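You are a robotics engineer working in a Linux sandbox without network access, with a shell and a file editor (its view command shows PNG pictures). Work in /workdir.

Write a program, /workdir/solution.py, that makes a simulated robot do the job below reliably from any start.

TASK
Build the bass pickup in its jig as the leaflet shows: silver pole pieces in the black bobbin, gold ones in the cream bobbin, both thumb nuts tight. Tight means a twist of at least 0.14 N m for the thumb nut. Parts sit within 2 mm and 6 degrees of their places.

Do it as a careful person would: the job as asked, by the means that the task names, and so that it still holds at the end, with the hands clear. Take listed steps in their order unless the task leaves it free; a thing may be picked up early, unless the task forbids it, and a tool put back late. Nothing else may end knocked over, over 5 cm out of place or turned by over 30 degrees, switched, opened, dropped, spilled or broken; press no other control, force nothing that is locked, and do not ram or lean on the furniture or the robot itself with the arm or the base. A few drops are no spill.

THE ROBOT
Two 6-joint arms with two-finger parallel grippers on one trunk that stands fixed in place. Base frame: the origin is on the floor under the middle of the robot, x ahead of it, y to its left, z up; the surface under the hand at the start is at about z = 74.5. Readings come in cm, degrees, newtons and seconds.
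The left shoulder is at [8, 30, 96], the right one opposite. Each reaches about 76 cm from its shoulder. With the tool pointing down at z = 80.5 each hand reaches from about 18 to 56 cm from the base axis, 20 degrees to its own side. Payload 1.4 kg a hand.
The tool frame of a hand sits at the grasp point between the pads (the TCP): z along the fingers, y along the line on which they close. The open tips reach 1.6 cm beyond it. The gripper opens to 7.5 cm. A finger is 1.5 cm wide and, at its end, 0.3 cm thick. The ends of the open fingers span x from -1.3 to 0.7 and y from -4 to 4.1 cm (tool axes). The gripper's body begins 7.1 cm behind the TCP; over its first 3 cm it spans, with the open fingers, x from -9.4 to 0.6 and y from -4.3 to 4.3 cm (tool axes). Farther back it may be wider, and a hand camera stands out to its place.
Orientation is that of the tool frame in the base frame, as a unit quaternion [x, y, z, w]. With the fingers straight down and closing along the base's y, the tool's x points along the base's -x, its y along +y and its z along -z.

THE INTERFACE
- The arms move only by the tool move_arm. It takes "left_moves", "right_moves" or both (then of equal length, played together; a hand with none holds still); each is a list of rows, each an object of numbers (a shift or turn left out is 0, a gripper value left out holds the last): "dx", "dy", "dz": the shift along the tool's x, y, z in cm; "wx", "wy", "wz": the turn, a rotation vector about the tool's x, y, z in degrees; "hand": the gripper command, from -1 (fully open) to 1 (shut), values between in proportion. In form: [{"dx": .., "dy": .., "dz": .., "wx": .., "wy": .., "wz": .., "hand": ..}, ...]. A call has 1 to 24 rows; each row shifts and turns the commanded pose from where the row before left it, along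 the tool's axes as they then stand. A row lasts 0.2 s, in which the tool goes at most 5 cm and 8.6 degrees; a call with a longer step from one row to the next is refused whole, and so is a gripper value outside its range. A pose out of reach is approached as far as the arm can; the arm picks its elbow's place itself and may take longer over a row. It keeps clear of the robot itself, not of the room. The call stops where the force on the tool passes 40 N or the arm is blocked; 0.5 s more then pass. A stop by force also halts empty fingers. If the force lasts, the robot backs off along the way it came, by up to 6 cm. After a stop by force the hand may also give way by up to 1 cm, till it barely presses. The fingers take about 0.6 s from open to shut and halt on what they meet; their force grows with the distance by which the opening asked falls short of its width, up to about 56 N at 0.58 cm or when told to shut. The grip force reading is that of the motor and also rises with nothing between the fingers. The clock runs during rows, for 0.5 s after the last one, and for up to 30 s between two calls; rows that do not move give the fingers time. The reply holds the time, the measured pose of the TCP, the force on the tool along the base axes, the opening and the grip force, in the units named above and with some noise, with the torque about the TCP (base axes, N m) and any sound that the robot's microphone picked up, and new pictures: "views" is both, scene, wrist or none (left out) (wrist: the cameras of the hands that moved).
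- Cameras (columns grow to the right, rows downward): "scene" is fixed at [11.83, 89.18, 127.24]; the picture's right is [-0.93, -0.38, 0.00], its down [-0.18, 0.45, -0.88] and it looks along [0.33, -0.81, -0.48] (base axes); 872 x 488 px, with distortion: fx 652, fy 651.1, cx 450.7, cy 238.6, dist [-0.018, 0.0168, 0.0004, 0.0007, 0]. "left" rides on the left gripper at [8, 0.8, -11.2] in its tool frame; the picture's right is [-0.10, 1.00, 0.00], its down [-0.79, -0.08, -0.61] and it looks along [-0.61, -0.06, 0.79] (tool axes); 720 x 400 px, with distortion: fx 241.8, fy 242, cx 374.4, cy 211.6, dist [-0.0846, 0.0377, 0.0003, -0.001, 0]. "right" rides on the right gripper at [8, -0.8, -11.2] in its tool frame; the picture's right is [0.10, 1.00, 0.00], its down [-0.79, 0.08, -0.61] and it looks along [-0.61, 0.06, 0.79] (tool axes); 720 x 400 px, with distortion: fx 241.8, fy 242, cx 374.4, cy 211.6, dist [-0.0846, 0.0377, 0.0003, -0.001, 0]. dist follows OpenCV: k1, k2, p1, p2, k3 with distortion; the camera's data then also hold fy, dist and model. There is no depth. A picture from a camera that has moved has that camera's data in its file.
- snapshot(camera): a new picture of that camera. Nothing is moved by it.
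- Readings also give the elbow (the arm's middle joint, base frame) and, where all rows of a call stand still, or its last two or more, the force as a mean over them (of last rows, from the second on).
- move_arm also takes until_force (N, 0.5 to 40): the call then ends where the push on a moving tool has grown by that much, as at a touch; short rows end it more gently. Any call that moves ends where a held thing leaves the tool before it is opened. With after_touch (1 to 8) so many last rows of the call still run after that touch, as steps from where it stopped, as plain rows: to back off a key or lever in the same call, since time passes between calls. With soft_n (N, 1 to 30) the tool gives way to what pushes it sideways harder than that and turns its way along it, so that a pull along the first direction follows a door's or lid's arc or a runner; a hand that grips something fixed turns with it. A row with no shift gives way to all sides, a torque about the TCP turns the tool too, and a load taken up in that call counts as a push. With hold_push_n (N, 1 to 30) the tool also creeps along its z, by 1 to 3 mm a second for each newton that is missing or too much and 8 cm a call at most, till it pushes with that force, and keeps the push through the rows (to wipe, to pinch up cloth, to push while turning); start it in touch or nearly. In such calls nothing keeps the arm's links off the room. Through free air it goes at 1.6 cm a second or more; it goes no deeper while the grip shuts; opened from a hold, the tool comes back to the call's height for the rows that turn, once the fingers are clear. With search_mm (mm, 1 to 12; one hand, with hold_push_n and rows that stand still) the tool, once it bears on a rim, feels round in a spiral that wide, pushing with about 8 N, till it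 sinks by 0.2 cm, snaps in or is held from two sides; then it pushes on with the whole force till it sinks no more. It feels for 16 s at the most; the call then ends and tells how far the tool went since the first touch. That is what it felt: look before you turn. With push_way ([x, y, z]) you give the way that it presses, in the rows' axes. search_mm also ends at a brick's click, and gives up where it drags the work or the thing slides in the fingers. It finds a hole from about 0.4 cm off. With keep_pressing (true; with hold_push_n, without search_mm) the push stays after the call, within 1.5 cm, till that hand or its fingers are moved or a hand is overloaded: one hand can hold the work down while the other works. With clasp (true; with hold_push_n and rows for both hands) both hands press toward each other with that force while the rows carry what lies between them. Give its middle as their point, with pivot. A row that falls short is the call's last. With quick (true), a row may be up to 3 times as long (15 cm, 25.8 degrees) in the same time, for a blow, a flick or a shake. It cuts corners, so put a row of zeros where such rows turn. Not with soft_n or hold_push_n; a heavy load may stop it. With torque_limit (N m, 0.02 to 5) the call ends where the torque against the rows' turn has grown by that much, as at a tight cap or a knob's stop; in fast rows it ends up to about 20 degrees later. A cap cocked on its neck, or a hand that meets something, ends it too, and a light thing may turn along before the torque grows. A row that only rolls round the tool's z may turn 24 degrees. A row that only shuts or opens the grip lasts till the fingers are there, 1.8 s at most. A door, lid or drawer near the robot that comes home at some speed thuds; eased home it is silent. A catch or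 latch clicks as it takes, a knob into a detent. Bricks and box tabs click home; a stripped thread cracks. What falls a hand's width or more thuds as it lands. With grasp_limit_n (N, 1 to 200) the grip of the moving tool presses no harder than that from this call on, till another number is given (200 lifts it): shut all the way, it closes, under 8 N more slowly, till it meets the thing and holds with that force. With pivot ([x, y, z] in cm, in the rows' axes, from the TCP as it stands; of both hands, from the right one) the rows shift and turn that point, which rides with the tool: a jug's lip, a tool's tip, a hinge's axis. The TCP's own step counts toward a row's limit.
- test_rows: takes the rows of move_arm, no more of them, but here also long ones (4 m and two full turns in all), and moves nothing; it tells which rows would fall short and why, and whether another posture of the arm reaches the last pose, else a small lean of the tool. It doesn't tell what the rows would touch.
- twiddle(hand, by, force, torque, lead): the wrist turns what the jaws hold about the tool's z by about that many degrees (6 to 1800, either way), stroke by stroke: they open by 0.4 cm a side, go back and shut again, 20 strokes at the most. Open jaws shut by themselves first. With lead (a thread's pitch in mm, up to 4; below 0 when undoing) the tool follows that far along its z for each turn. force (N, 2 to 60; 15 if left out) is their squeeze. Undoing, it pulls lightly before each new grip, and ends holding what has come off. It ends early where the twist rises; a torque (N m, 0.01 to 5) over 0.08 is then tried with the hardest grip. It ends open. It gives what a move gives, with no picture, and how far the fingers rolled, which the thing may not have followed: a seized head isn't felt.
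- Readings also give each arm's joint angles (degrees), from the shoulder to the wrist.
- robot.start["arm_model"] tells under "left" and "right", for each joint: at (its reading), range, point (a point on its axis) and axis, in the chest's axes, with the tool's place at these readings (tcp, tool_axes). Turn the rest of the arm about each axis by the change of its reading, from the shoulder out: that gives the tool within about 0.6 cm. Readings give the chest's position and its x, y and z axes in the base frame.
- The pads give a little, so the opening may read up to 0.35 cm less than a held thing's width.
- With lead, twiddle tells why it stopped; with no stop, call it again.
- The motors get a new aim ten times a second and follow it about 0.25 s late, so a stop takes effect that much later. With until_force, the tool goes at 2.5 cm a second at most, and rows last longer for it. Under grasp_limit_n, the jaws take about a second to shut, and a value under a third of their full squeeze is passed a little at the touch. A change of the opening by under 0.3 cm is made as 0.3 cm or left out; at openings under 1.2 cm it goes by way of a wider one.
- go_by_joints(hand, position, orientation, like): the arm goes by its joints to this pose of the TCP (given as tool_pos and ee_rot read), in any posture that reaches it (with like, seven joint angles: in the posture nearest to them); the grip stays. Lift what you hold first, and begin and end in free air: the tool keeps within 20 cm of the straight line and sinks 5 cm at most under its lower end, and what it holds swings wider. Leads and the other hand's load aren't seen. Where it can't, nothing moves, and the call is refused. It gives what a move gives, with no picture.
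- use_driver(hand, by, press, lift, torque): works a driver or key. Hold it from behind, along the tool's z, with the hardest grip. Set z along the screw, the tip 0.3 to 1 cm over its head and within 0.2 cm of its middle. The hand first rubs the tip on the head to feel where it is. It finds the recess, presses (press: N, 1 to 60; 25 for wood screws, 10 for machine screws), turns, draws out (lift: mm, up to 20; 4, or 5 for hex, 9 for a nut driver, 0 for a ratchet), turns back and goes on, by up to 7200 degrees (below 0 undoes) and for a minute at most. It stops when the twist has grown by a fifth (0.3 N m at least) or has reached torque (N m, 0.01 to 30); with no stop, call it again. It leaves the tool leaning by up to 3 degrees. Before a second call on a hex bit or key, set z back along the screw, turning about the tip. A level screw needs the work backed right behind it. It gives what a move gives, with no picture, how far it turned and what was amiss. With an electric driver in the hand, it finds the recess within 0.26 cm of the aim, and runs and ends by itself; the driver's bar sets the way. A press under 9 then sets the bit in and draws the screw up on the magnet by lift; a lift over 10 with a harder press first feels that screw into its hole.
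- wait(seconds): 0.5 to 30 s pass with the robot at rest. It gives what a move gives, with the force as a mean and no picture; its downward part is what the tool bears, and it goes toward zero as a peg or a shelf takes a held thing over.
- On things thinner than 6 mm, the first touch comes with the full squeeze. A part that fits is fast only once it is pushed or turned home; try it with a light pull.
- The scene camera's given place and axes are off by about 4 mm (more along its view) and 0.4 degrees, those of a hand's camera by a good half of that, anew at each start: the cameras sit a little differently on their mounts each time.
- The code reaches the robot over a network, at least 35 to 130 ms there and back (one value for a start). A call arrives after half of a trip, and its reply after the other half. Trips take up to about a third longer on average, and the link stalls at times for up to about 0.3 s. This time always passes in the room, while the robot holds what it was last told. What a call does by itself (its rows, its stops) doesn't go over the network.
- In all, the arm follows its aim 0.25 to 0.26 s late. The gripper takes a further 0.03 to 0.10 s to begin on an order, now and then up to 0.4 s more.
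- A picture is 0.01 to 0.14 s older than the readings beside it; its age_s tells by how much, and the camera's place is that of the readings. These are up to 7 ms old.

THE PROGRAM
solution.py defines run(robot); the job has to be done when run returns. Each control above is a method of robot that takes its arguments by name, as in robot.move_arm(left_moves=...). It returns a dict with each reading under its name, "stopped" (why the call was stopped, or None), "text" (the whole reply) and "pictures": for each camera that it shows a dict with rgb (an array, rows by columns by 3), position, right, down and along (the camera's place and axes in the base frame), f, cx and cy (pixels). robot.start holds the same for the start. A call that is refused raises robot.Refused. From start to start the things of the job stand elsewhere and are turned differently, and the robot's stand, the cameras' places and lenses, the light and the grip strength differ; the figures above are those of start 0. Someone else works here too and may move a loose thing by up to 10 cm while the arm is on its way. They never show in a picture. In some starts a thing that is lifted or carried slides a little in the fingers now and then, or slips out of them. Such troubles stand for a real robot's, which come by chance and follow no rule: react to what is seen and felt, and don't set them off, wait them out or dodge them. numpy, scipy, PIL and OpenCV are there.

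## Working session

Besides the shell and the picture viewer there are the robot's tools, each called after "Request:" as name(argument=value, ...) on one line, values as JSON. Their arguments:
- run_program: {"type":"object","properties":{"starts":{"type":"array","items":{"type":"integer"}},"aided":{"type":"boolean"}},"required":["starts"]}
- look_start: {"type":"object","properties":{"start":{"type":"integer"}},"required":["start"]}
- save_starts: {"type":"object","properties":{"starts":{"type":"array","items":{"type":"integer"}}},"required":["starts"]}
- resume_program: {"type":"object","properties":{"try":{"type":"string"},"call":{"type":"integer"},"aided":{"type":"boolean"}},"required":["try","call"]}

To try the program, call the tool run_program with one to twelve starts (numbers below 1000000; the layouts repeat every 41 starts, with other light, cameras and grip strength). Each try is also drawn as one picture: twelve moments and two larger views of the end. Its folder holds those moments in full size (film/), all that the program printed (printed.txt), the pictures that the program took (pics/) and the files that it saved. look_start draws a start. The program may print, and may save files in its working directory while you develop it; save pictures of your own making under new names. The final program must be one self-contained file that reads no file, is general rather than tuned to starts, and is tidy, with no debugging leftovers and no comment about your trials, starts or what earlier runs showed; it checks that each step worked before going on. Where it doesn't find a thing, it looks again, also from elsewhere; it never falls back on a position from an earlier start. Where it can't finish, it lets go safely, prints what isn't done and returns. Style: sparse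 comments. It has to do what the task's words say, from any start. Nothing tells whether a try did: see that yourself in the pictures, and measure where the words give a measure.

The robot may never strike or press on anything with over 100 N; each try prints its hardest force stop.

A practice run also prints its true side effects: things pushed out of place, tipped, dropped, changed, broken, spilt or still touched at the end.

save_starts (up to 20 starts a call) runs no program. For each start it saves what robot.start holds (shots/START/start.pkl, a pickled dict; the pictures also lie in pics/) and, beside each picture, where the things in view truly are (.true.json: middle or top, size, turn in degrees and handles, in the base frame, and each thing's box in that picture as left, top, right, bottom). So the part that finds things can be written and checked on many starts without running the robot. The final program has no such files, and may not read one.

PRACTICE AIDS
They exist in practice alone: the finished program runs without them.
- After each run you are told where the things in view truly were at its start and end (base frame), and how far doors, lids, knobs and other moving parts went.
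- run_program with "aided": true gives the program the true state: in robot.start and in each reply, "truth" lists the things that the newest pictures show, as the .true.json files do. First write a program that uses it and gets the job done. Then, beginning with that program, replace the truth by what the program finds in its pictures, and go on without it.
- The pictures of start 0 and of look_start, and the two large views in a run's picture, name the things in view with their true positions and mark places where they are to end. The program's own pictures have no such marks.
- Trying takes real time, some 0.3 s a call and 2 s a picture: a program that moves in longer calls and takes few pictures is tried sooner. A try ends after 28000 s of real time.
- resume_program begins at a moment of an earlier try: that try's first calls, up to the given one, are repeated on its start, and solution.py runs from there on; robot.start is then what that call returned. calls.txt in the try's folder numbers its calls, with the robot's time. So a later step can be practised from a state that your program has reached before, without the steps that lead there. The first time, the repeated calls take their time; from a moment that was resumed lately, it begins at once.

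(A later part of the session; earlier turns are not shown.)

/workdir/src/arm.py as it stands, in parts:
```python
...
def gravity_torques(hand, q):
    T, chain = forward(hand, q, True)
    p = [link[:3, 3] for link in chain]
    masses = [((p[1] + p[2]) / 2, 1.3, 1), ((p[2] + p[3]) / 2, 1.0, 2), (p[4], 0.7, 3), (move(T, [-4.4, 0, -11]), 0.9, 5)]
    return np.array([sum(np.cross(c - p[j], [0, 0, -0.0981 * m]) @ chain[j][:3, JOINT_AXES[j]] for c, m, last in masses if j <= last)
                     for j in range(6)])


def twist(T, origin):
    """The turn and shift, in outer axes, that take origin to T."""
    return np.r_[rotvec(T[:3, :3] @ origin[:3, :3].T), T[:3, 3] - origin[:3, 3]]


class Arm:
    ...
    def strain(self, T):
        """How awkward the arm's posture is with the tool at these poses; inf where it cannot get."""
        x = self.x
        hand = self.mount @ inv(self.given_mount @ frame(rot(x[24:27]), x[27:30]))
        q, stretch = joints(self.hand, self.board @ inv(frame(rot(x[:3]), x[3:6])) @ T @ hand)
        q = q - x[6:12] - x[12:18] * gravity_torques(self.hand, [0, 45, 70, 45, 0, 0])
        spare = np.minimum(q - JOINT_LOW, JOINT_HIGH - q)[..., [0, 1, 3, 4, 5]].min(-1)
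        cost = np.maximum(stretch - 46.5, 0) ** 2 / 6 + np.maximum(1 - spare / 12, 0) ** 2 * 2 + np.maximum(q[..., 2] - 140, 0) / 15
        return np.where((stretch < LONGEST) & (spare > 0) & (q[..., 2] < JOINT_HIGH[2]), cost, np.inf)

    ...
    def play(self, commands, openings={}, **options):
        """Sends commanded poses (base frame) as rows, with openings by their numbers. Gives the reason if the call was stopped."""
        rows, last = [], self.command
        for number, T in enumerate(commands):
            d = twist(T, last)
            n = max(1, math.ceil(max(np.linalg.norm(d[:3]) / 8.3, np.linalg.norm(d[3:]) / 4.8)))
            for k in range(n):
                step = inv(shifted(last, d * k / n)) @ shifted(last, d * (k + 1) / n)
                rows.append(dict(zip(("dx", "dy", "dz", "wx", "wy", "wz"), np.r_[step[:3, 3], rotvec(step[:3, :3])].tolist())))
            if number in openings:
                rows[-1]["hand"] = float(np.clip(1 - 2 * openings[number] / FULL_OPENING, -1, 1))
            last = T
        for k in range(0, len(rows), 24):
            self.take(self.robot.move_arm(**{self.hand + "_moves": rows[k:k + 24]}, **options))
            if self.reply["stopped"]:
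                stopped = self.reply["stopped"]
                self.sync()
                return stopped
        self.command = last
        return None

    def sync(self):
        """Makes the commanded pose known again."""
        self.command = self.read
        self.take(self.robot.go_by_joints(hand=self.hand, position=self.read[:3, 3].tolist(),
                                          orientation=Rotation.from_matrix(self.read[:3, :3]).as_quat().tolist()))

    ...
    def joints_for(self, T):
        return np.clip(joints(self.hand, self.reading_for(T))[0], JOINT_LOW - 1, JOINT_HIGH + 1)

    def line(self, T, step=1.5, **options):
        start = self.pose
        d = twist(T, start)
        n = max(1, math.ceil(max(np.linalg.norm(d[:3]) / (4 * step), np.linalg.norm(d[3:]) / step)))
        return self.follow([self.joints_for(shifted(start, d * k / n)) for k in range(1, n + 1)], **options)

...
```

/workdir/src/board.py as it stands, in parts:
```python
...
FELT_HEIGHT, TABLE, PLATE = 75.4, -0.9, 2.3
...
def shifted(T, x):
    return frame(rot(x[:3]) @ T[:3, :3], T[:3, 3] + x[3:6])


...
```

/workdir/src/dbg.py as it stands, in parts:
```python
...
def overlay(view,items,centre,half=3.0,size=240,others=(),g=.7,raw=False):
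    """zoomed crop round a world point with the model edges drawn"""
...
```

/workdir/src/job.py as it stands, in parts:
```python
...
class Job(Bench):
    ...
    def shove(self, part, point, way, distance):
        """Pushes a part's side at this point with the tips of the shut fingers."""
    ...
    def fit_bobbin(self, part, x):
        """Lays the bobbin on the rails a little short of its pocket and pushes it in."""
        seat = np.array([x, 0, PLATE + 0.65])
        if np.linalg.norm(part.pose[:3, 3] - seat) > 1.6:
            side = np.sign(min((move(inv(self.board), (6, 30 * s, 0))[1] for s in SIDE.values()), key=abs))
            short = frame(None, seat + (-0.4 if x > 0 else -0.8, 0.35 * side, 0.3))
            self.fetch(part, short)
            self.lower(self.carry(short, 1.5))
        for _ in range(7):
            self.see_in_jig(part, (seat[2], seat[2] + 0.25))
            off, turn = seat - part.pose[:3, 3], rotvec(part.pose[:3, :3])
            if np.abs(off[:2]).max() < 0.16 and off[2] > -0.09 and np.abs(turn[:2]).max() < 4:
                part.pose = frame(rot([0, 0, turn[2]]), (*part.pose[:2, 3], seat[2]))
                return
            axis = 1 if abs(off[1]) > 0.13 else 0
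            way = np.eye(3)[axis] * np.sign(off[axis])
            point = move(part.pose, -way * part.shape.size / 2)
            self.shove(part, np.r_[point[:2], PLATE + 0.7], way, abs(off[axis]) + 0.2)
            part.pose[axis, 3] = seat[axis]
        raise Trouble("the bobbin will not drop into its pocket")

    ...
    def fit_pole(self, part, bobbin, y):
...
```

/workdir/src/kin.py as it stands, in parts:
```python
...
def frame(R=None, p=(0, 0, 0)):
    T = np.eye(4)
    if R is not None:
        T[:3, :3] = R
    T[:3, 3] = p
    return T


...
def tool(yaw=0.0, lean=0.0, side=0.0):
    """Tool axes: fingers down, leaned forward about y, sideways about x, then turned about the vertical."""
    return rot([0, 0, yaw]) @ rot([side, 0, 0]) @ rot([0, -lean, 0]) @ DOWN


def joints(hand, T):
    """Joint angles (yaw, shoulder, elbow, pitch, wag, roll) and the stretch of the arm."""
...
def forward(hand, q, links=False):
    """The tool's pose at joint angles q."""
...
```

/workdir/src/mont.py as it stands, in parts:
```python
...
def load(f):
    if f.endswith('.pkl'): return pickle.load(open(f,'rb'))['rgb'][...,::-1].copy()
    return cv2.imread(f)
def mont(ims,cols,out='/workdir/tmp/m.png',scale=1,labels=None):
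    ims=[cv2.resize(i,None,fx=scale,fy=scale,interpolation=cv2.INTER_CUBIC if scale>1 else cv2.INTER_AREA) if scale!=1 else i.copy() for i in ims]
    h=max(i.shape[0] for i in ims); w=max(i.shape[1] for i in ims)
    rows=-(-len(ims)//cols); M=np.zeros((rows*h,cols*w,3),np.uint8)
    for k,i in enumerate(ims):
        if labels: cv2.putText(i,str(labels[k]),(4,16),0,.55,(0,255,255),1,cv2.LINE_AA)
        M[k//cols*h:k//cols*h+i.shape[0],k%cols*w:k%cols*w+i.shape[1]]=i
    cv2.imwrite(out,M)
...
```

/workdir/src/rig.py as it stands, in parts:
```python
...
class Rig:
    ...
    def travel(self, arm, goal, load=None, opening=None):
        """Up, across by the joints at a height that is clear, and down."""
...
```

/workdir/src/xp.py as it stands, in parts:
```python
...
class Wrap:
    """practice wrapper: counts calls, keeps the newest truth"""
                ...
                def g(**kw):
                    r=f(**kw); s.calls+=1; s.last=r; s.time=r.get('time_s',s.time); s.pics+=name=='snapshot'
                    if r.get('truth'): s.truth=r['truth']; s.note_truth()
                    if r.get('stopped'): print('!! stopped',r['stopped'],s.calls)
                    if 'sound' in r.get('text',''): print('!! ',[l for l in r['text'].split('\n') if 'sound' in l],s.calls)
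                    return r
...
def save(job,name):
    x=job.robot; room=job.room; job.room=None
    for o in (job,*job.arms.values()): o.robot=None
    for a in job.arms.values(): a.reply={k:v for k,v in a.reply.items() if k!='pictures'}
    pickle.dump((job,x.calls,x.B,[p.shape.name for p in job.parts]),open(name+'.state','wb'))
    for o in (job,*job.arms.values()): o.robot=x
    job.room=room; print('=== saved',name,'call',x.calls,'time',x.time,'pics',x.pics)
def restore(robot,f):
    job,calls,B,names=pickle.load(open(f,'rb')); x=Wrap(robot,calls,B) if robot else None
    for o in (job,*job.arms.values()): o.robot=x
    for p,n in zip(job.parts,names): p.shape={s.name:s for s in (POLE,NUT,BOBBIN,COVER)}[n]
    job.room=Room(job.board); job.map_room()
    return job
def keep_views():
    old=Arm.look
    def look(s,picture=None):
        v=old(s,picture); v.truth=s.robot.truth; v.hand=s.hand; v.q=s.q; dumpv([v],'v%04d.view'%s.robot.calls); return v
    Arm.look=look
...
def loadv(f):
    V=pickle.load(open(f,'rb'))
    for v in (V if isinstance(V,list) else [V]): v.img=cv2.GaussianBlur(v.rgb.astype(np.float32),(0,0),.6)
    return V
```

Request:
run_program(starts=[0], aided=true)

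```text
start 0: the program ran to its end; ended at 244 s after 157 calls; force stops 0; side effects: none; picture: runs/028_start0/film.png
truly, at the start (base frame, cm): wound bobbin middle [38.6, 30.0, 76.0], turned 79.0 degrees; pole piece middle [47.1, 21.5, 76.5], turned -180.0 degrees; pole piece middle [35.7, -21.8, 75.6], turned 71.0 degrees; pole piece middle [48.8, 47.9, 75.6], turned 6.0 degrees; pole piece middle [37.8, 20.1, 76.5], turned 158.0 degrees; wound bobbin middle [57.3, 14.7, 76.0], turned 99.0 degrees; pole piece middle [28.6, -11.8, 75.6], turned -88.0 degrees; pole piece middle [30.2, 2.8, 75.6], turned -21.0 degrees; pole piece middle [42.8, 3.8, 76.5], turned 109.0 degrees; pole piece middle [29.2, 14.9, 75.6], turned -11.0 degrees; bass pickup cover middle [60.7, -8.7, 76.4], turned -115.0 degrees; thumb nut middle [48.6, -15.4, 76.4], turned -23.0 degrees; thumb nut middle [46.4, -0.1, 76.5], turned 63.0 degrees; pickup baseplate middle [49.5, 10.0, 78.2], turned -90.0 degrees; pickup kit board middle [49.5, 10.0, 76.1], turned -90.0 degrees; yellow band t-shirt middle [51.2, 60.8, 78.0], its own corners (two of the hem, then the upper outer ends) [[55.4, 63.4, 74.6], [51.5, 59.7, 74.6], [39.9, 63.5, 74.6], [48.2, 64.4, 74.6]], the middle of its top edge [48.1, 62.9, 80.3], 16% lying open
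truly, at the end (base frame, cm): wound bobbin middle [38.6, 30.0, 76.0], turned 79.0 degrees; pole piece middle [47.1, 21.5, 76.5], turned -180.0 degrees; pole piece middle [35.7, -21.8, 75.6], turned 71.0 degrees; pole piece middle [48.8, 47.9, 75.6], turned 6.0 degrees; pole piece middle [37.8, 20.1, 76.5], turned 158.0 degrees; wound bobbin middle [50.6, 10.0, 78.6], turned 91.0 degrees; pole piece middle [28.6, -11.8, 75.6], turned -88.0 degrees; pole piece middle [30.2, 2.8, 75.6], turned -21.0 degrees; pole piece middle [42.8, 3.8, 76.5], turned 109.0 degrees; pole piece middle [29.2, 14.9, 75.6], turned -11.0 degrees; bass pickup cover middle [60.7, -8.7, 76.4], turned -115.0 degrees; thumb nut middle [48.6, -15.4, 76.4], turned -23.0 degrees; thumb nut middle [46.6, 0.0, 76.4], turned 31.0 degrees; pickup baseplate middle [49.5, 10.0, 78.2], turned -90.0 degrees; pickup kit board middle [49.5, 10.0, 76.1], turned -90.0 degrees; pickup leaflet middle [78.0, 10.0, 87.8], turned -90.0 degrees
truly, parts that move: piano eighth octave c key slides from 0 (shut) to 10 (open) mm: -0 at the start, -0 to -0 on the way, -0 at the end; piano seventh octave b key slides from 0 (shut) to 10 (open) mm: -0 at the start, -0 to -0 on the way, -0 at the end
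```

```bash
cd /workdir; cut -c1-230 runs/028_start0/log.txt
```

```text
found cover [ 11.18 -18.71   1.01] [ 0. -0.  1.] 0.34245095
found bobbin [7.81 4.69 0.63] [-0.01  0.    1.  ] 1.6086195
found bobbin [-10.9   20.     0.63] [-0.01  0.    1.  ] 0.39730534
found nut [ -0.93 -25.34   0.99] [-0.26 -0.96  0.14] 0.79287934
found nut [ -3.04 -10.09   1.12] [-0.9   0.43  0.01] 0.7253547
found pole [-20.91 -21.79   0.18] [-0. -0.  1.] 0.43953273
found pole [-6.69 -6.22  1.1 ] [-0.  0.  1.] 0.43936324
found pole [-20.31   4.92   0.19] [-0.  0.  1.] 0.5350038
found pole [-19.28  -7.16   0.18] [-0.  0.  1.] 0.45072109
found pole [-13.83 -31.77   0.19] [-0. -0.  1.] 1.1500007
found pole [-0.78 37.88  0.2 ] [0. 0. 1.] 1.3329196
found pole [-11.7   10.1    1.08] [0. 0. 1.] 1.3997897
found pole [-2.41 11.5   1.1 ] [-0.  0.  1.] 1.3995326
stud [-0.01 -6.11  2.95] 0.5378029820664402 [(array([0. , 0. , 2.8]), -90.0)]
stud [0.01 6.09 2.95] 0.43167633935368 [(array([0. , 0. , 2.8]), -90.0)]
=== saved stock call 60 time 99.8 pics 26
route bobbin [7.81 4.69 0.63] left cost 0.5 direct 0.5 to [0.79 0.35 3.25] [0. 0. 1.] G [ 23.51  23.51 -87.75] [0.   0.6  1.29]
  refit bobbin share 0.78 [ 0.04 -0.31  0.11  0.    0.02 -0.  ] [254] TRUE[-0.02 -0.01 -0.02] t0 y9 #63
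  off [-0.11 -0.64  0.38  0.33  0.25 -3.05] [ -3.68  61.55  62.8   49.88 -28.68 103.21]
  refit bobbin share 0.77 [ 0.02 -0.19 -0.04  0.01  0.01 -0.01] [227] TRUE[-0.02 -0.01 -0.02] t0 y9 #65
  off [ 0.15 -0.31 -0.08 -0.04 -0.05 -0.25] [ -3.3   64.81  63.33  45.53 -28.9  103.19]
  refit bobbin share 0.78 [ 0.04 -0.2   0.02  0.   -0.02 -0.01] [218] TRUE[-0.03  0.   -0.01] t0 y9 #67
  off [-0.01  0.21 -0.1  -0.15 -0.09  0.02] [ -3.42  64.71  64.13  44.12 -28.71 103.2 ]
  closed 2.13 2.2
  refit bobbin share 0.77 [ 0.08 -0.13 -0.08  0.07  0.01 -0.  ] [211] TRUE[ 0.   -0.01  0.09] t0 y9 #69
  in hand [ 0.01 -0.04  1.36] [ 0.5   0.   -0.87]
carry cost [0.2]
  held bobbin share 0.72 [ 0.2  -0.11  0.09 -0.    0.    0.  ] 252 TRUE[ 0.03 -0.01 -0.01] t2 y0 #72
  lower [ 0.39  0.32  0.    0.    0.08 -0.24]
  held bobbin share 0.67 [ 0.15 -0.27  0.12 -0.01 -0.01  0.  ] 240 TRUE[ 0.02 -0.07  0.02] t2 y0 #74
  lower [-0.21 -0.27  0.1   0.16 -0.05  0.14]
  in jig [0.96 0.26 3.28] [-0.3  -0.04  0.18] share 0.65 TRUE[-0.06 -0.06  0.02] t0 y0 #81
  shove [-0. -1. -0.] 0.4647227894627949 0.677123125686756 [-19.89  -2.62  14.85] [-0.07 -0.16  0.1   0.06  0.11  0.05]
   end [ 0.12  0.35 -0.02 -0.07  0.26 -0.2 ]
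  in jig [0.95 0.13 3.28] [-0.33  0.11  0.27] share 0.62 TRUE[-0.05 -0.03  0.02] t0 y0 #92
  shove [-0. -1. -0.] 0.33175413779277624 0.677123125686756 [-19.89  -2.62  14.85] [ 0.07  0.04 -0.05 -0.07  0.12 -0.21]
   end [ 0.07  0.04  0.17  0.07  0.19 -0.2 ]
  in jig [ 1.04 -0.02  3.09] [-0.21  9.33  0.55] share 0.57 TRUE[-0.04  0.02  0.11] t12 y1 #104
  shove [1. 0. 0.] 0.34528645021952725 0.677123125686756 [  12.07  -20.91 -118.57] [ 0.23  0.33  0.14 -0.13  0.13 -0.16]
   end [ 0.16  0.67 -0.51 -0.48 -0.12 -0.37]
  in jig [ 1.05 -0.02  3.09] [-0.29  9.5   0.57] share 0.57 TRUE[-0.05  0.02  0.11] t12 y1 #116
  shove [1. 0. 0.] 0.34254370358746283 0.677123125686756 [  12.07  -20.91 -118.57] [ 0.2   0.33  0.01 -0.09  0.07 -0.09]
   end [ 0.3   0.55 -0.44 -0.33 -0.05 -0.29]
  in jig [ 1.04 -0.03  3.1 ] [-0.43  9.87  0.58] share 0.57 TRUE[-0.04  0.03  0.1 ] t12 y1 #127
  shove [1. 0. 0.] 0.345562831384398 0.677123125686756 [  12.07  -20.91 -118.57] [-0.06 -0.07  0.12 -0.03  0.08  0.02]
   end [ 0.08  0.24 -0.38 -0.35 -0.06 -0.24]
  in jig [ 1.05 -0.01  3.09] [-0.31  9.82  0.58] share 0.58 TRUE[-0.05  0.01  0.11] t12 y1 #138
  shove [1. 0. 0.] 0.3427941902298593 0.677123125686756 [  12.07  -20.91 -118.57] [ 0.31  0.29  0.21 -0.13  0.11 -0.13]
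   end [ 0.29  0.2  -0.18 -0.25 -0.05 -0.18]
  in jig [ 1.06 -0.01  3.08] [-0.35  9.64  0.5 ] share 0.56 TRUE[0.04 0.01 0.12] t12 y1 #150
  shove [1. 0. 0.] 0.3250222648687991 0.677123125686756 [  12.07  -20.91 -118.57] [ 0.07  0.18  0.03 -0.01  0.11  0.11]
   end [ 0.31  0.74 -0.17 -0.46  0.   -0.41]
Traceback (most recent call last):
  File "solution.py", line 9, in run
    j.fit_bobbin(cream,ROW); save(j,'cream'); j.fit_bobbin(black,-ROW); save(j,'black')
    ~~~~~~~~~~~~^^^^^^^^^^^
  File "/workdir/src/job.py", line 84, in fit_bobbin
    raise Trouble("the bobbin will not drop into its pocket")
rig.Trouble: the bobbin will not drop into its pocket
```

```bash
cd /workdir; ls runs/028_start0/*.view | tr '\n' ' ' | sed 's#runs/028_start0/##g'; cat > tmp/sv.py <<'E'
import sys; sys.path.insert(0,'/workdir/src')
from xp import *
# sv.py run centre half cols calls...
run=sys.argv[1]; c=eval(sys.argv[2]); half=float(sys.argv[3]); cols=int(sys.argv[4])
mont([overlay(loadv('/workdir/runs/%s/v%04d.view'%(run,int(k)))[0],[],c,half,1320//cols if cols>2 else 500,raw=True) for k in sys.argv[5:]],cols,labels=sys.argv[5:])
E
python3 tmp/sv.py 028_start0 "(0.5,0,3)" 5.5 3 102 104 109 ; cat runs/015_start0/log.txt | cut -c1-200
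```

```text
v0000.view v0001.view v0006.view v0008.view v0010.view v0012.view v0014.view v0016.view v0018.view v0020.view v0022.view v0024.view v0026.view v0028.view v0030.view v0034.view v0036.view v0038.view v0040.view v0042.view v0044.view v0046.view v0048.view v0050.view v0052.view v0054.view v0058.view v0060.view v0063.view v0065.view v0067.view v0069.view v0072.view v0074.view v0079.view v0081.view v0083.view v0085.view v0090.view v0092.view v0094.view v0096.view v0102.view v0104.view v0106.view v0108.view v0114.view v0116.view v0118.view v0120.view v0125.view v0127.view v0129.view v0131.view v0136.view v0138.view v0140.view v0142.view v0148.view v0150.view v0152.view v0154.view   v000 first 283 [-0.02 -0.03 -0.01  0.1   0.13  0.12]
   seen [-1.23 -0.24  3.33 -0.01  0.6  -0.57] 0.62 (array([-1.2, -0.2,  3.3]), np.float64(0.0), 0)
  start [-0.    0.05 -0.09 -0.09  0.    0.18]
  end [-0.2  -0.06 -0.59 -0.05 -0.51  0.23]
 t 95.3 tcp [-1.28 -5.81  4.96] cmd-read [0.14 0.38 0.57] F [4.9, -1.7, -1.5] w 0.0 38.8 []
  v001 pushed y 253 [ 0.1   0.05  0.01  0.25  0.51 -1.29]
   seen [-1.18 -0.21  3.34 -0.04 -0.37 -0.15] 0.62 (array([-1.1,  0. ,  2.9]), np.float64(0.0), 0)
  start [ 0.22  0.34  0.11 -0.08 -0.06  0.1 ]
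  end [ 0.07  0.19  0.   -0.   -0.04  0.07]
 t 101.8 tcp [0.11 0.03 4.8 ] cmd-read [ 0.18 -0.14  0.72] F [5.0, -1.2, -1.1] w 0.0 38.7 []
  v002 pushed x 289 [ 0.06  0.04  0.   -0.14 -0.03 -0.26]
   seen [-1.12 -0.14  3.23 -0.71 -1.45  0.21] 0.54 (array([-1.2,  0. ,  2.9]), np.float64(0.0), 0)
  start [ 0.11  0.31 -0.15 -0.27 -0.04 -0.26]
  end [-0.05  0.01 -0.27  0.05 -0.04  0.04]
 t 107.2 tcp [0.12 0.1  4.77] cmd-read [ 0.15 -0.06  0.7 ] F [5.4, -1.3, -0.9] w 0.0 38.4 []
  v003 pushed x 287 [ 0.01  0.01 -0.04 -0.12 -0.38 -0.02]
   seen [-1.12 -0.07  3.08 -0.68 -3.24  0.38] 0.51 (array([-1.2,  0. ,  2.9]), np.float64(0.0), 0)
  start [ 0.09  0.31 -0.09 -0.01 -0.03 -0.08]
  end [ 0.   -0.07 -0.1   0.08  0.03  0.05]
 t 113.3 tcp [0.11 0.24 4.78] cmd-read [ 0.12 -0.08  0.7 ] F [5.6, -1.9, -0.6] w 0.0 38.5 []
  v004 pushed x 302 [ 0.03  0.04 -0.03 -0.14  0.06 -0.26]
   seen [-1.12 -0.06  3.04 -0.8  -4.63  0.27] 0.51 (array([-1.2,  0. ,  2.9]), np.float64(0.0), 0)
STATE seated call 120Traceback (most recent call last):
  File "/workdir/tmp/sv.py", line 5, in <module>
    mont([overlay(loadv('/workdir/runs/%s/v%04d.view'%(run,int(k)))[0],[],c,half,1320//cols if cols>2 else 500,raw=True) for k in sys.argv[5:]],cols,labels=sys.argv[5:])
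                  ~~~~~^^^^^^^^^^^^^^^^^^^^^^^^^^^^^^^^^^^^^^^^^^^^
  File "/workdir/src/xp.py", line 51, in loadv
    V=pickle.load(open(f,'rb'))
                  ~~~~^^^^^^^^
FileNotFoundError: [Errno 2] No such file or directory: '/workdir/runs/028_start0/v0109.view'
```

View /workdir/tmp/m.png

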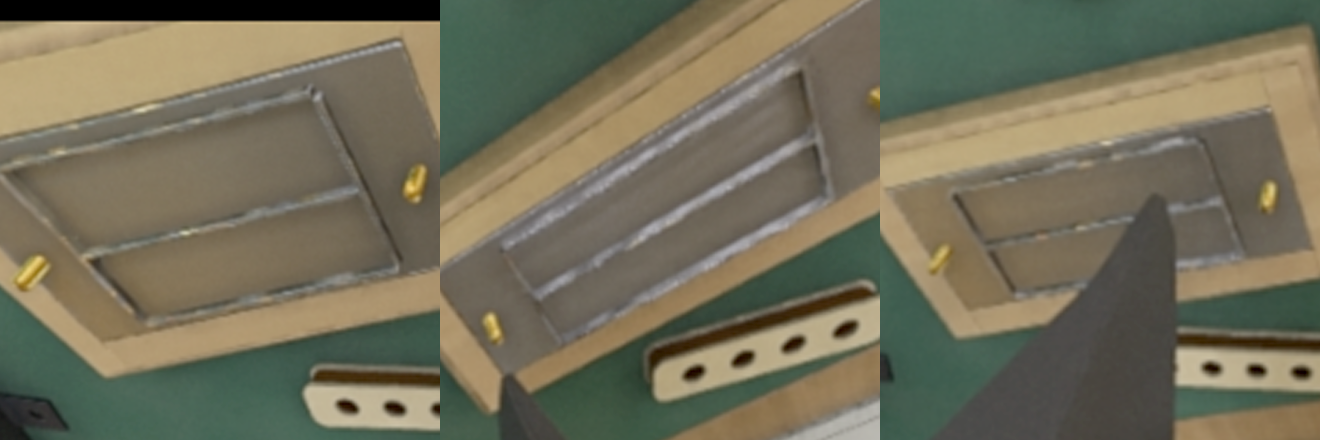

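```bash
cd /workdir; python3 tmp/sv.py 028_start0 "(0.5,0,3)" 5.5 3 102 104 108
```

```text
(no output)
```

View /workdir/tmp/m.png

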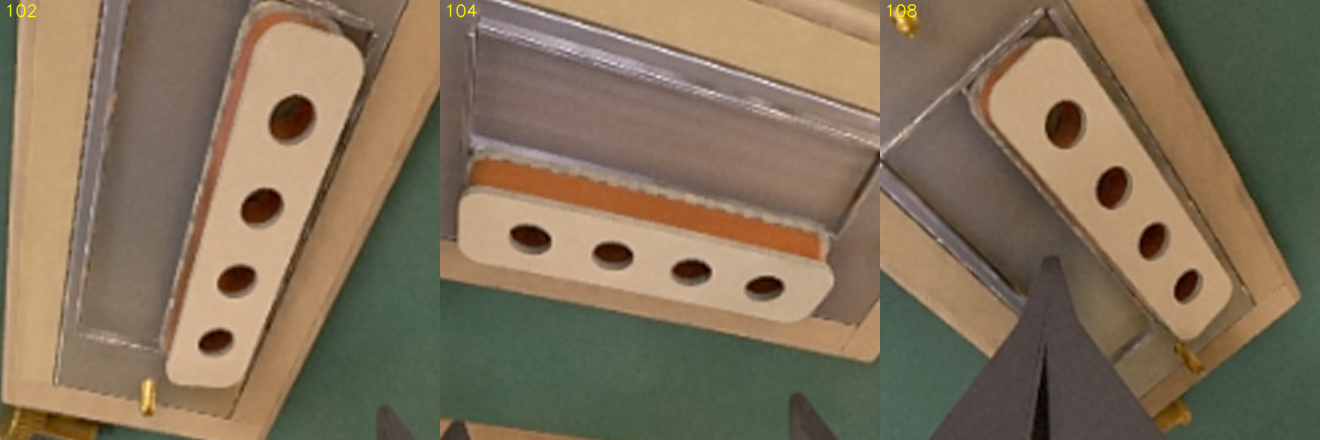

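```bash
cd /workdir; cat > solution.py <<'E'
import sys
sys.path.insert(0,'/workdir/src')
from xp import *
def run(robot):
    x=Wrap(robot); rng=np.random.default_rng(0); g=Rig(x); rec=[]
    for h in HANDS:
      a=g.use(h); s=SIDE[h]
      for T in (frame(tool(-25*s,0),(36,12*s,88)),frame(tool(-95*s,0,20*s),(52,10*s,88)),frame(tool(-25*s,38),(60,5*s,88))):
        P=inv(g.board)@T; g.travel(a,P)
        for k in range(22):
            d=rng.normal(size=6)*[1,1,1,1,1,1]*rng.choice([.2,.5,1.]); q0=a.q.copy(); c0=joints(h,a.command)[0]; t0=a.pose
            goal=shifted(P,d); a.line(goal,rng.choice([.3,1.]),free=False)
            rec.append((h,q0,c0,a.joints_for(goal),joints(h,a.command)[0],a.q.copy(),gravity_torques(h,a.q),twist(a.pose,goal),a.lag.copy()))
    pickle.dump(rec,open('rec.pkl','wb'))
    sys.stdout=x.out
E
```

```text
(no output)
```

Request:
run_program(starts=[0,5], aided=true)

```text
start 0: the program ran to its end; ended at 193 s after 142 calls; force stops 0; side effects: none; picture: runs/029_start0/film.png
truly, at the start (base frame, cm): wound bobbin middle [38.6, 30.0, 76.0], turned 79.0 degrees; pole piece middle [47.1, 21.5, 76.5], turned -180.0 degrees; pole piece middle [35.7, -21.8, 75.6], turned 71.0 degrees; pole piece middle [48.8, 47.9, 75.6], turned 6.0 degrees; pole piece middle [37.8, 20.1, 76.5], turned 158.0 degrees; wound bobbin middle [57.3, 14.7, 76.0], turned 99.0 degrees; pole piece middle [28.6, -11.8, 75.6], turned -88.0 degrees; pole piece middle [30.2, 2.8, 75.6], turned -21.0 degrees; pole piece middle [42.8, 3.8, 76.5], turned 109.0 degrees; pole piece middle [29.2, 14.9, 75.6], turned -11.0 degrees; bass pickup cover middle [60.7, -8.7, 76.4], turned -115.0 degrees; thumb nut middle [48.6, -15.4, 76.4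], turned -23.0 degrees; thumb nut middle [46.4, -0.1, 76.5], turned 63.0 degrees; pickup baseplate middle [49.5, 10.0, 78.2], turned -90.0 degrees; pickup kit board middle [49.5, 10.0, 76.1], turned -90.0 degrees; yellow band t-shirt middle [51.2, 60.8, 78.0], its own corners (two of the hem, then the upper outer ends) [[55.4, 63.4, 74.6], [51.5, 59.7, 74.6], [39.9, 63.5, 74.6], [48.2, 64.4, 74.6]], the middle of its top edge [48.1, 62.9, 80.3], 16% lying open
truly, at the end (base frame, cm): wound bobbin middle [38.6, 30.0, 76.0], turned 79.0 degrees; pole piece middle [47.1, 21.5, 76.5], turned -180.0 degrees; pole piece middle [35.7, -21.8, 75.6], turned 71.0 degrees; pole piece middle [48.8, 47.9, 75.6], turned 6.0 degrees; pole piece middle [37.8, 20.1, 76.5], turned 158.0 degrees; wound bobbin middle [57.3, 14.7, 76.0], turned 99.0 degrees; pole piece middle [28.6, -11.8, 75.6], turned -88.0 degrees; pole piece middle [30.2, 2.8, 75.6], turned -21.0 degrees; pole piece middle [42.8, 3.8, 76.5], turned 109.0 degrees; pole piece middle [29.2, 14.9, 75.6], turned -11.0 degrees; bass pickup cover middle [60.7, -8.7, 76.4], turned -115.0 degrees; thumb nut middle [48.6, -15.4, 76.4], turned -23.0 degrees; thumb nut middle [46.4, -0.1, 76.5], turned 63.0 degrees; pickup leaflet middle [78.0, 10.0, 87.8], turned -90.0 degrees; pickup baseplate middle [49.5, 10.0, 78.2], turned -90.0 degrees; pickup kit board middle [49.5, 10.0, 76.1], turned -90.0 degrees

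start 5: the program ran to its end; ended at 190 s after 142 calls; force stops 0; side effects: none; picture: runs/029_start5/film.png
truly, at the start (base frame, cm): wound bobbin middle [40.6, 7.7, 76.0], turned 149.0 degrees; pole piece middle [51.7, 5.5, 76.5], turned -179.0 degrees; pole piece middle [40.1, -20.4, 75.6], turned 85.0 degrees; pole piece middle [34.8, 19.2, 75.6], turned 103.0 degrees; pole piece middle [42.1, 16.7, 76.5], turned 113.0 degrees; wound bobbin middle [64.8, 1.2, 76.0], turned 175.0 degrees; pole piece middle [41.5, -29.4, 76.5], turned -90.0 degrees; pole piece middle [43.9, -21.1, 76.5], turned -73.0 degrees; pole piece middle [42.0, -14.8, 76.5], turned -48.0 degrees; pole piece middle [42.2, 30.3, 75.6], turned 60.0 degrees; bass pickup cover middle [65.0, -20.7, 76.4], turned -119.0 degrees; thumb nut middle [38.8, -7.1, 75.6], turned -17.0 degrees; thumb nut middle [52.3, -29.9, 76.5], turned -77.0 degrees; pickup baseplate middle [54.5, -5.0, 78.2], turned -90.0 degrees; pickup kit board middle [54.5, -5.0, 76.1], turned -90.0 degrees
truly, at the end (base frame, cm): wound bobbin middle [40.6, 7.7, 76.0], turned 149.0 degrees; pole piece middle [51.7, 5.5, 76.5], turned -179.0 degrees; pole piece middle [40.1, -20.4, 75.6], turned 85.0 degrees; pole piece middle [34.8, 19.2, 75.6], turned 103.0 degrees; pole piece middle [42.1, 16.7, 76.5], turned 113.0 degrees; wound bobbin middle [64.8, 1.2, 76.0], turned 175.0 degrees; pole piece middle [41.5, -29.4, 76.5], turned -90.0 degrees; pole piece middle [43.9, -21.1, 76.5], turned -73.0 degrees; pole piece middle [42.0, -14.8, 76.5], turned -48.0 degrees; pole piece middle [42.2, 30.3, 75.6], turned 60.0 degrees; bass pickup cover middle [65.0, -20.7, 76.4], turned -119.0 degrees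; thumb nut middle [38.8, -7.1, 75.6], turned -17.0 degrees; thumb nut middle [52.3, -29.9, 76.5], turned -77.0 degrees; pickup baseplate middle [54.5, -5.0, 78.2], turned -90.0 degrees; pickup kit board middle [54.5, -5.0, 76.1], turned -90.0 degrees; pickup leaflet middle [82.1, -6.3, 87.8], turned -90.0 degrees
```

```bash
cd /workdir; cat > tmp/lag.py <<'E'
import sys; sys.path.insert(0,'/workdir/src')
from xp import *
for f in sys.argv[1:]:
    R=pickle.load(open(f'/workdir/runs/{f}/rec.pkl','rb'))
    for b in range(0,len(R),22):
        r=R[b:b+22]; q0,c0,g,c,q,tq,e,lag=(np.array([x[k] for x in r]) for k in range(1,9))
        o='%s q%s '%(r[0][0][0],q.mean(0).round().astype(int))
        for j in range(6):
            d=q[:,j]-q0[:,j]; L=c[:,j]-q[:,j]
            o+='| %5.2f(%.2f) %5.2f(%.2f) '%tuple(v for s in (1,-1) for v in ((np.median(L[s*d>.15]),L[s*d>.15].std()) if (s*d>.15).any() else (np.nan,np.nan)))
        print(o,' tq',tq.mean(0)[1:4].round(1)); print('      err rms',np.sqrt((e**2).mean(0)),'lag',lag[-1])
E
python3 tmp/lag.py 029_start0 029_start5
```

```text
l q[-33  33  85  63   1   6] |  0.26(0.07) -0.17(0.10) |  0.79(0.15) -0.81(0.22) |  0.31(0.23) -0.62(0.17) |  0.50(0.15) -0.40(0.18) |  0.42(0.13) -0.47(0.18) |  0.40(0.13) -0.42(0.14)   tq [ 9.6  5.  -0.1]
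      err rms [0.2  0.3  0.17 0.12 0.07 0.14] lag [0.25 1.05 0.57 0.35 0.51 0.37]
l q[-34  46  66  50  10 -64] |  0.24(0.07) -0.26(0.05) |  1.01(0.19) -1.20(0.43) |  0.45(0.30) -0.57(0.37) |  0.41(0.26) -0.63(0.39) |  0.57(0.17) -0.36(0.14) |  0.28(0.15) -0.32(0.11)   tq [11.7  5.6  0.5]
      err rms [0.17 0.38 0.18 0.12 0.08 0.21] lag [0.23 1.04 0.57 0.37 0.51 0.38]
l q[-27  57  50  36   1   1] |  0.22(0.06) -0.20(0.08) |  0.96(0.37) -1.23(0.27) |  0.38(0.35) -0.48(0.68) |  0.50(0.43) -0.49(0.32) |  0.49(0.21) -0.40(0.13) |  0.34(0.10) -0.22(0.15)   tq [13.2  6.2  1. ]
      err rms [0.28 0.46 0.17 0.14 0.13 0.41] lag [0.23 1.04 0.57 0.37 0.51 0.38]
r q[26 28 91 58  3 -3] |  0.32(0.10) -0.30(0.12) |  0.84(0.13) -1.12(0.14) |  0.37(0.19) -0.77(0.28) |  0.79(0.25) -0.44(0.18) |  0.54(0.16) -0.57(0.12) |  0.44(0.13) -0.46(0.16)   tq [9.1 5.1 0.1]
      err rms [0.18 0.28 0.15 0.08 0.09 0.17] lag [0.28 0.93 0.47 0.4  0.52 0.39]
r q[27 40 75 43 -6 68] |  0.36(0.09) -0.31(0.07) |  0.76(0.19) -1.24(0.20) |  0.52(0.22) -0.49(0.31) |  0.30(0.29) -0.57(0.33) |  0.53(0.15) -0.57(0.21) |  0.45(0.13) -0.49(0.17)   tq [11.1  5.7  0.6]
      err rms [0.24 0.41 0.16 0.11 0.08 0.23] lag [0.28 0.91 0.51 0.33 0.55 0.37]
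r q[21 51 57 29  4  2] |  0.33(0.12) -0.28(0.10) |  1.03(0.18) -1.26(0.25) |  0.43(0.45) -0.36(0.36) |  0.25(0.32) -0.50(0.43) |  0.51(0.13) -0.74(0.20) |  0.48(0.12) -0.45(0.13)   tq [12.8  6.3  1.1]
      err rms [0.25 0.56 0.18 0.16 0.14 0.36] lag [0.28 0.94 0.55 0.29 0.56 0.38]
l q[-32  34  85  66   1   1] |  0.26(0.15) -0.16(0.10) |  0.56(0.19) -1.10(0.17) |  0.58(0.22) -0.52(0.30) |  0.50(0.22) -0.57(0.12) |  0.47(0.07) -0.36(0.28) |  0.32(0.14) -0.37(0.18)   tq [ 9.6  4.9 -0.1]
      err rms [0.28 0.41 0.16 0.14 0.12 0.22] lag [0.31 1.04 0.57 0.34 0.48 0.4 ]
l q[-33  46  68  52   9 -70] |  0.34(0.06) -0.19(0.09) |  1.02(0.25) -1.16(0.13) |  0.75(0.31) -0.60(0.28) |  0.49(0.26) -0.68(0.27) |  0.50(0.13) -0.44(0.13) |  0.33(0.14) -0.46(0.11)   tq [11.5  5.5  0.4]
      err rms [0.18 0.3  0.17 0.11 0.09 0.18] lag [0.28 1.   0.57 0.38 0.48 0.45]
l q[-26  58  48  40   0  -4] |  0.35(0.09) -0.18(0.08) |  0.48(0.36) -1.65(0.31) |  1.10(0.65)  0.66(0.90) | -0.18(0.58) -1.13(0.55) |  0.51(0.28) -0.44(0.12) |  0.39(0.07) -0.35(0.17)   tq [13.2  6.1  0.9]
      err rms [0.29 0.61 0.18 0.15 0.11 0.38] lag [0.28 1.   0.57 0.38 0.48 0.45]
r q[30 30 89 62 -2 -5] |  0.27(0.10) -0.11(0.09) |  0.86(0.21) -1.01(0.16) |  0.32(0.24) -0.93(0.38) |  0.73(0.30) -0.49(0.17) |  0.32(0.12) -0.52(0.15) |  0.34(0.18) -0.50(0.17)   tq [ 9.2  5.  -0. ]
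      err rms [0.19 0.36 0.16 0.13 0.13 0.2 ] lag [0.29 1.03 0.54 0.42 0.37 0.41]
r q[ 30  41  74  48 -10  66] |  0.29(0.08) -0.15(0.11) |  0.99(0.22) -1.01(0.14) |  0.26(0.31) -0.82(0.34) |  0.56(0.27) -0.62(0.31) |  0.42(0.17) -0.42(0.19) |  0.27(0.20) -0.64(0.15)   tq [11.1  5.6  0.5]
      err rms [0.25 0.33 0.23 0.12 0.15 0.18] lag [0.29 0.99 0.56 0.42 0.38 0.4 ]
r q[24 53 55 35 -2  0] |  0.22(0.08) -0.17(0.10) |  0.96(0.32) -1.22(0.18) |  0.50(0.44) -0.31(0.51) |  0.09(0.51) -0.59(0.28) |  0.29(0.19) -0.53(0.17) |  0.36(0.09) -0.50(0.11)   tq [12.9  6.2  1. ]
      err rms [0.25 0.5  0.22 0.17 0.11 0.37] lag [0.25 0.99 0.61 0.44 0.38 0.46]
```

```bash
cd /workdir; cat > tmp/lag2.py <<'E'
import sys; sys.path.insert(0,'/workdir/src')
from xp import *
lag=np.array([.26,1.0,.55,.5,.48,.4])
for f in sys.argv[1:]:
    R=pickle.load(open(f'/workdir/runs/{f}/rec.pkl','rb'))
    for b in (44,110,22):
        o=[];res=[]
        for h,q0,c0,g,c,q,tq,e,_ in R[b:b+22]:
            T=forward(h,c); out=np.array([np.cos(np.radians(c[0])),np.sin(np.radians(c[0])),0]); n=(joints(h,frame(None,.01*out)@T)[0]-c)/.01
            m=np.abs(q-q0)>.2; m[[0,4,5]]=False; r=(c-q)-np.sign(q-q0)*lag
            if m[2]: k=(r[m]@n[m])/(n[m]@n[m]); o.append('%3.0f'%(100*k)); res.append(np.where(m,r-k*n,np.nan)[1:4])
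            else: o.append('  .')
        print(f,h,'d %.1f'%joints(h,T)[1],' '.join(o),'res',np.nanmean(res,0),np.nanstd(res,0))
E
python3 tmp/lag2.py 029_start0 029_start5; python3 - <<'E'
import pickle
s=pickle.load(open('/workdir/shots/0/start.pkl','rb')); print(s['arm_model']['left'])
s=pickle.load(open('/workdir/shots/5/start.pkl','rb')); print(s['arm_model']['left'])
E
```

```text
029_start0 left d 48.6   5   .  -1  10  12  -2  -1   1 -11 -18   0   0  -1   1  -3  -5  11  10   8  -8  -6   5 res [-0.2  -0.1   0.01] [0.27 0.13 0.16]
029_start0 right d 47.7 -14   8  -9   4  -3 -16  -0 -11 -15   3  -3   4 -12 -12  -1  -1  -0   2 -10   3   6  -9 res [-0.03 -0.07 -0.12] [0.22 0.16 0.27]
029_start0 left d 46.1  -4  -7   2  -5   7  -3   6  -1   3  17  -6  -8 -12 -12  -6  -2  11  -3   3   7  12   2 res [-0.07 -0.08 -0.1 ] [0.19 0.11 0.2 ]
029_start5 left d 48.7 -11   .   .  -7 -14 -18 -10  -7 -16  -3  -2 -17 -10  11  -7 -13 -13 -25 -28 -32 -15 -38 res [-0.1  -0.14 -0.22] [0.19 0.13 0.26]
029_start5 right d 48.1  -7 -10   1   4  -2   7  -9  -4   8  -8   7  10  -7 -12  -3  -3  -6  -9  -5 -20  -4 -13 res [-0.05 -0.12 -0.2 ] [0.27 0.12 0.27]
029_start5 left d 45.7   4   0   7   2   2 -14   3   3  -6  -3   .  -5 -15  -5  11 -14  -8   2  -9  -8  -5   1 res [-0.08 -0.07 -0.06] [0.15 0.08 0.18]
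{'at': [0.39, 4.7, 0.0, 98.04, 76.92, 89.41, 0.44], 'range': [[-148.0, 173.0], [-88.0, 118.0], [0.0, 0.0], [2.0, 175.0], [-88.0, 88.0], [2.0, 178.0], [-118.0, 118.0]], 'point': [[6.0, 30.0, -4.09], [8.0, 29.98, 0.0], [8.0, 29.98, 0.0], [10.16, 29.97, 26.31], [35.38, 29.8, 26.76], [39.38, 29.78, 19.39], [35.45, 29.77, 15.83]], 'axis': [[0.0, 0.0, -1.0], [0.0067, 1.0, 0.0], [0.0, 0.0, 0.0], [0.0067, 1.0, 0.0], [0.0067, 1.0, 0.0], [1.0, -0.0067, 0.006], [-0.006, 0.0104, 0.9999]], 'slides': [False, False, False, False, False, False, False], 'tcp': [31.13, 29.62, 2.71], 'tool_axes': [[-1.0, -0.001, -0.006], [-0.0009, 0.9999, -0.0104], [0.006, -0.0104, -0.9999]]}
{'at': [28.57, 11.26, 0.0, 89.44, 77.04, 89.82, 27.83], 'range': [[-148.0, 173.0], [-88.0, 118.0], [0.0, 0.0], [2.0, 175.0], [-88.0, 88.0], [2.0, 178.0], [-118.0, 118.0]], 'point': [[6.0, 30.0, -4.09], [7.76, 29.04, 0.0], [7.76, 29.04, 0.0], [12.28, 26.57, 25.89], [34.4, 14.53, 27.24], [38.13, 12.5, 20.0], [34.78, 14.31, 16.31]], 'axis': [[0.0, 0.0, -1.0], [0.4783, 0.8782, 0.0], [0.0, 0.0, 0.0], [0.4783, 0.8782, 0.0], [0.4783, 0.8782, 0.0], [0.8775, -0.4779, 0.0394], [-0.033, 0.0216, 0.9992]], 'slides': [False, False, False, False, False, False, False], 'tcp': [30.81, 14.09, 3.08], 'tool_axes': [[-0.9994, 0.0127, -0.0333], [0.0134, 0.9997, -0.0212], [0.033, -0.0216, -0.9992]]}
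```

```bash
cd /workdir; python3 - <<'E'
s=open('src/arm.py').read()
s=s.replace("np.maximum(stretch - 46.5, 0) ** 2 / 6","np.maximum(stretch - 45.5, 0) ** 2 / 6")
s=s.replace('''        self.command = last
        return None
''','''        self.command = last
        if max(joints(self.hand, T)[1] for T in commands) > LONGEST - 0.2:
            self.sync()
        return None
''')
open('src/arm.py','w').write(s)
s=open('src/job.py').read()
s=s.replace("self.shove(part, np.r_[point[:2], PLATE + 0.7], way, abs(off[axis]) + 0.2)","self.shove(part, np.r_[point[:2], PLATE + 1.0], way, abs(off[axis]) + 0.45)")
open('src/job.py','w').write(s)
E
cat > solution.py <<'E'
import sys
sys.path.insert(0,'/workdir/src')
from xp import *
def run(robot):
    j=restore(robot,'/workdir/runs/028_start0/stock.state'); keep_views()
    try:
        black,cream=sorted((p for p in j.parts if p.shape is BOBBIN),key=lambda p:p.tint)
        j.fit_bobbin(cream,ROW); save(j,'cream'); j.fit_bobbin(black,-ROW); save(j,'black')
        poles=sorted((p for p in j.parts if p.shape is POLE),key=lambda p:p.tint)
        for k,p in enumerate(poles[:2]):
            j.fit_pole(p,cream if k<4 else black,HOLE_ROW[k%4]); save(j,'pole%d'%k)
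    except Exception: traceback.print_exc(file=sys.stdout)
    sys.stdout=j.robot.out
E
```

```text
(no output)
```

Request:
resume_program(try="028_start0", call=60, aided=true)

```text
start 0: the program ran to its end; ended at 172 s after 50 calls; force stops 0; side effects: bp coil black is still touched; picture: runs/030_start0/film.png
truly, at the start (base frame, cm): wound bobbin middle [38.6, 30.0, 76.0], turned 79.0 degrees; pole piece middle [47.1, 21.5, 76.5], turned -180.0 degrees; pole piece middle [35.7, -21.8, 75.6], turned 71.0 degrees; pole piece middle [48.8, 47.9, 75.6], turned 6.0 degrees; pole piece middle [37.8, 20.1, 76.5], turned 158.0 degrees; wound bobbin middle [57.3, 14.7, 76.0], turned 99.0 degrees; pole piece middle [28.6, -11.8, 75.6], turned -88.0 degrees; pole piece middle [30.2, 2.8, 75.6], turned -21.0 degrees; pole piece middle [42.8, 3.8, 76.5], turned 109.0 degrees; pole piece middle [29.2, 14.9, 75.6], turned -11.0 degrees; bass pickup cover middle [60.7, -8.7, 76.4], turned -115.0 degrees; thumb nut middle [48.6, -15.4, 76.4], turned -23.0 degrees; thumb nut middle [46.4, -0.1, 76.5], turned 63.0 degrees; pickup baseplate middle [49.5, 10.0, 78.2], turned -90.0 degrees; pickup kit board middle [49.5, 10.0, 76.1], turned -90.0 degrees; yellow band t-shirt middle [51.2, 60.8, 78.0], its own corners (two of the hem, then the upper outer ends) [[55.4, 63.4, 74.6], [51.5, 59.7, 74.6], [39.9, 63.5, 74.6], [48.2, 64.4, 74.6]], the middle of its top edge [48.1, 62.9, 80.3], 16% lying open
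truly, at the end (base frame, cm): wound bobbin middle [38.6, 30.0, 78.4], turned 79.0 degrees; pole piece middle [47.1, 21.5, 76.5], turned -180.0 degrees; pole piece middle [35.7, -21.8, 75.6], turned 71.0 degrees; pole piece middle [48.8, 47.9, 75.6], turned 6.0 degrees; pole piece middle [37.8, 20.1, 76.5], turned 158.0 degrees; wound bobbin middle [50.7, 10.0, 78.3], turned 90.0 degrees; pole piece middle [28.6, -11.8, 75.6], turned -88.0 degrees; pole piece middle [30.2, 2.8, 75.6], turned -21.0 degrees; pole piece middle [29.2, 14.9, 75.6], turned -11.0 degrees; bass pickup cover middle [60.7, -8.7, 76.4], turned -115.0 degrees; thumb nut middle [48.6, -15.4, 76.4], turned -23.0 degrees; pickup baseplate middle [49.5, 10.0, 78.2], turned -90.0 degrees; pickup kit board middle [49.5, 10.0, 76.1], turned -90.0 degrees; yellow band t-shirt middle [51.2, 60.8, 78.0], its own corners (two of the hem, then the upper outer ends) [[55.4, 63.4, 74.6], [51.5, 59.7, 74.6], [39.9, 63.5, 74.6], [48.2, 64.4, 74.6]], the middle of its top edge [48.1, 62.9, 80.3], 16% lying open; pickup leaflet middle [78.0, 10.0, 87.8], turned -90.0 degrees
truly, parts that move: piano eighth octave c key slides from 0 (shut) to 10 (open) mm: -0 at the start, -0 to -0 on the way, -0 at the end; piano seventh octave b key slides from 0 (shut) to 10 (open) mm: -0 at the start, -0 to -0 on the way, -0 at the end
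```

```bash
cd /workdir; cut -c1-250 runs/030_start0/log.txt | grep -v -E "^  (off|refit)"
```

```text
route bobbin [7.81 4.69 0.63] left cost 0.9 direct 0.9 to [0.79 0.35 3.25] [0. 0. 1.] G [ 23.51  23.51 -87.75] [0.   0.6  1.29]
  closed 2.13 2.2
  in hand [-0.01 -0.04  1.35] [ 0.5   0.01 -0.86]
carry cost [0.21]
  held bobbin share 0.71 [ 0.2  -0.07  0.03 -0.    0.    0.  ] 238 TRUE[ 0.04 -0.05  0.04] t2 y0 #72
  lower [ 0.27  0.52 -0.03 -0.13  0.06 -0.27]
  held bobbin share 0.66 [ 0.13 -0.04  0.09 -0.   -0.01  0.  ] 234 TRUE[-0.01  0.02  0.07] t2 y0 #74
  lower [ 0.06 -0.04 -0.14 -0.   -0.02  0.08]
  in jig [0.8  0.33 3.27] [-0.28 -0.03 -0.24] share 0.68 TRUE[-0.   -0.03  0.03] t0 y0 #81
  shove [-0. -1. -0.] 0.7813724408247961 0.677123125686756 [-19.54  -5.24  29.69] [ 0.09  0.73  0.19 -0.14  0.18 -0.12]
   end [ 0.22 -0.68  0.31  0.46  0.37  0.29]
  in jig [ 0.92 -0.02  3.1 ] [-0.39  9.37 -0.49] share 0.55 TRUE[-0.02  0.02  0.1 ] t13 y0 #92
  shove [1. 0. 0.] 0.7155478681676746 0.6758810955370936 [  -0.   -0. -135.] [0.28 0.28 0.15 0.17 0.18 0.05]
   end [ 0.3   0.24  0.03 -0.17 -0.13 -0.05]
  in jig [ 1.2  -0.01  2.92] [-0.16  1.16  0.03] share 0.65 TRUE[-0.    0.01 -0.02] t0 y0 #103
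=== saved cream call 103 time 161.6 pics 16
route bobbin [-10.9   20.     0.63] left cost 1.1 direct 1.1 to [-1.99  0.35  3.25] [0. 0. 1.] G [ -5.89  -5.89 -89.86] [-0.   -0.16  1.27]
  closed 2.13 2.2
  in hand [-0.11 -0.03  1.07] [-0.13  0.   -0.99]
carry cost [inf]
Traceback (most recent call last):
  File "solution.py", line 8, in run
    j.fit_bobbin(cream,ROW); save(j,'cream'); j.fit_bobbin(black,-ROW); save(j,'black')
                                              ~~~~~~~~~~~~^^^^^^^^^^^^
  File "/workdir/src/job.py", line 72, in fit_bobbin
    self.lower(self.carry(short, 1.5))
               ~~~~~~~~~~^^^^^^^^^^^^
  File "/workdir/src/bench.py", line 192, in carry
    raise Trouble(f"the {shape.name} sits badly in the hand")
rig.Trouble: the bobbin sits badly in the hand
```

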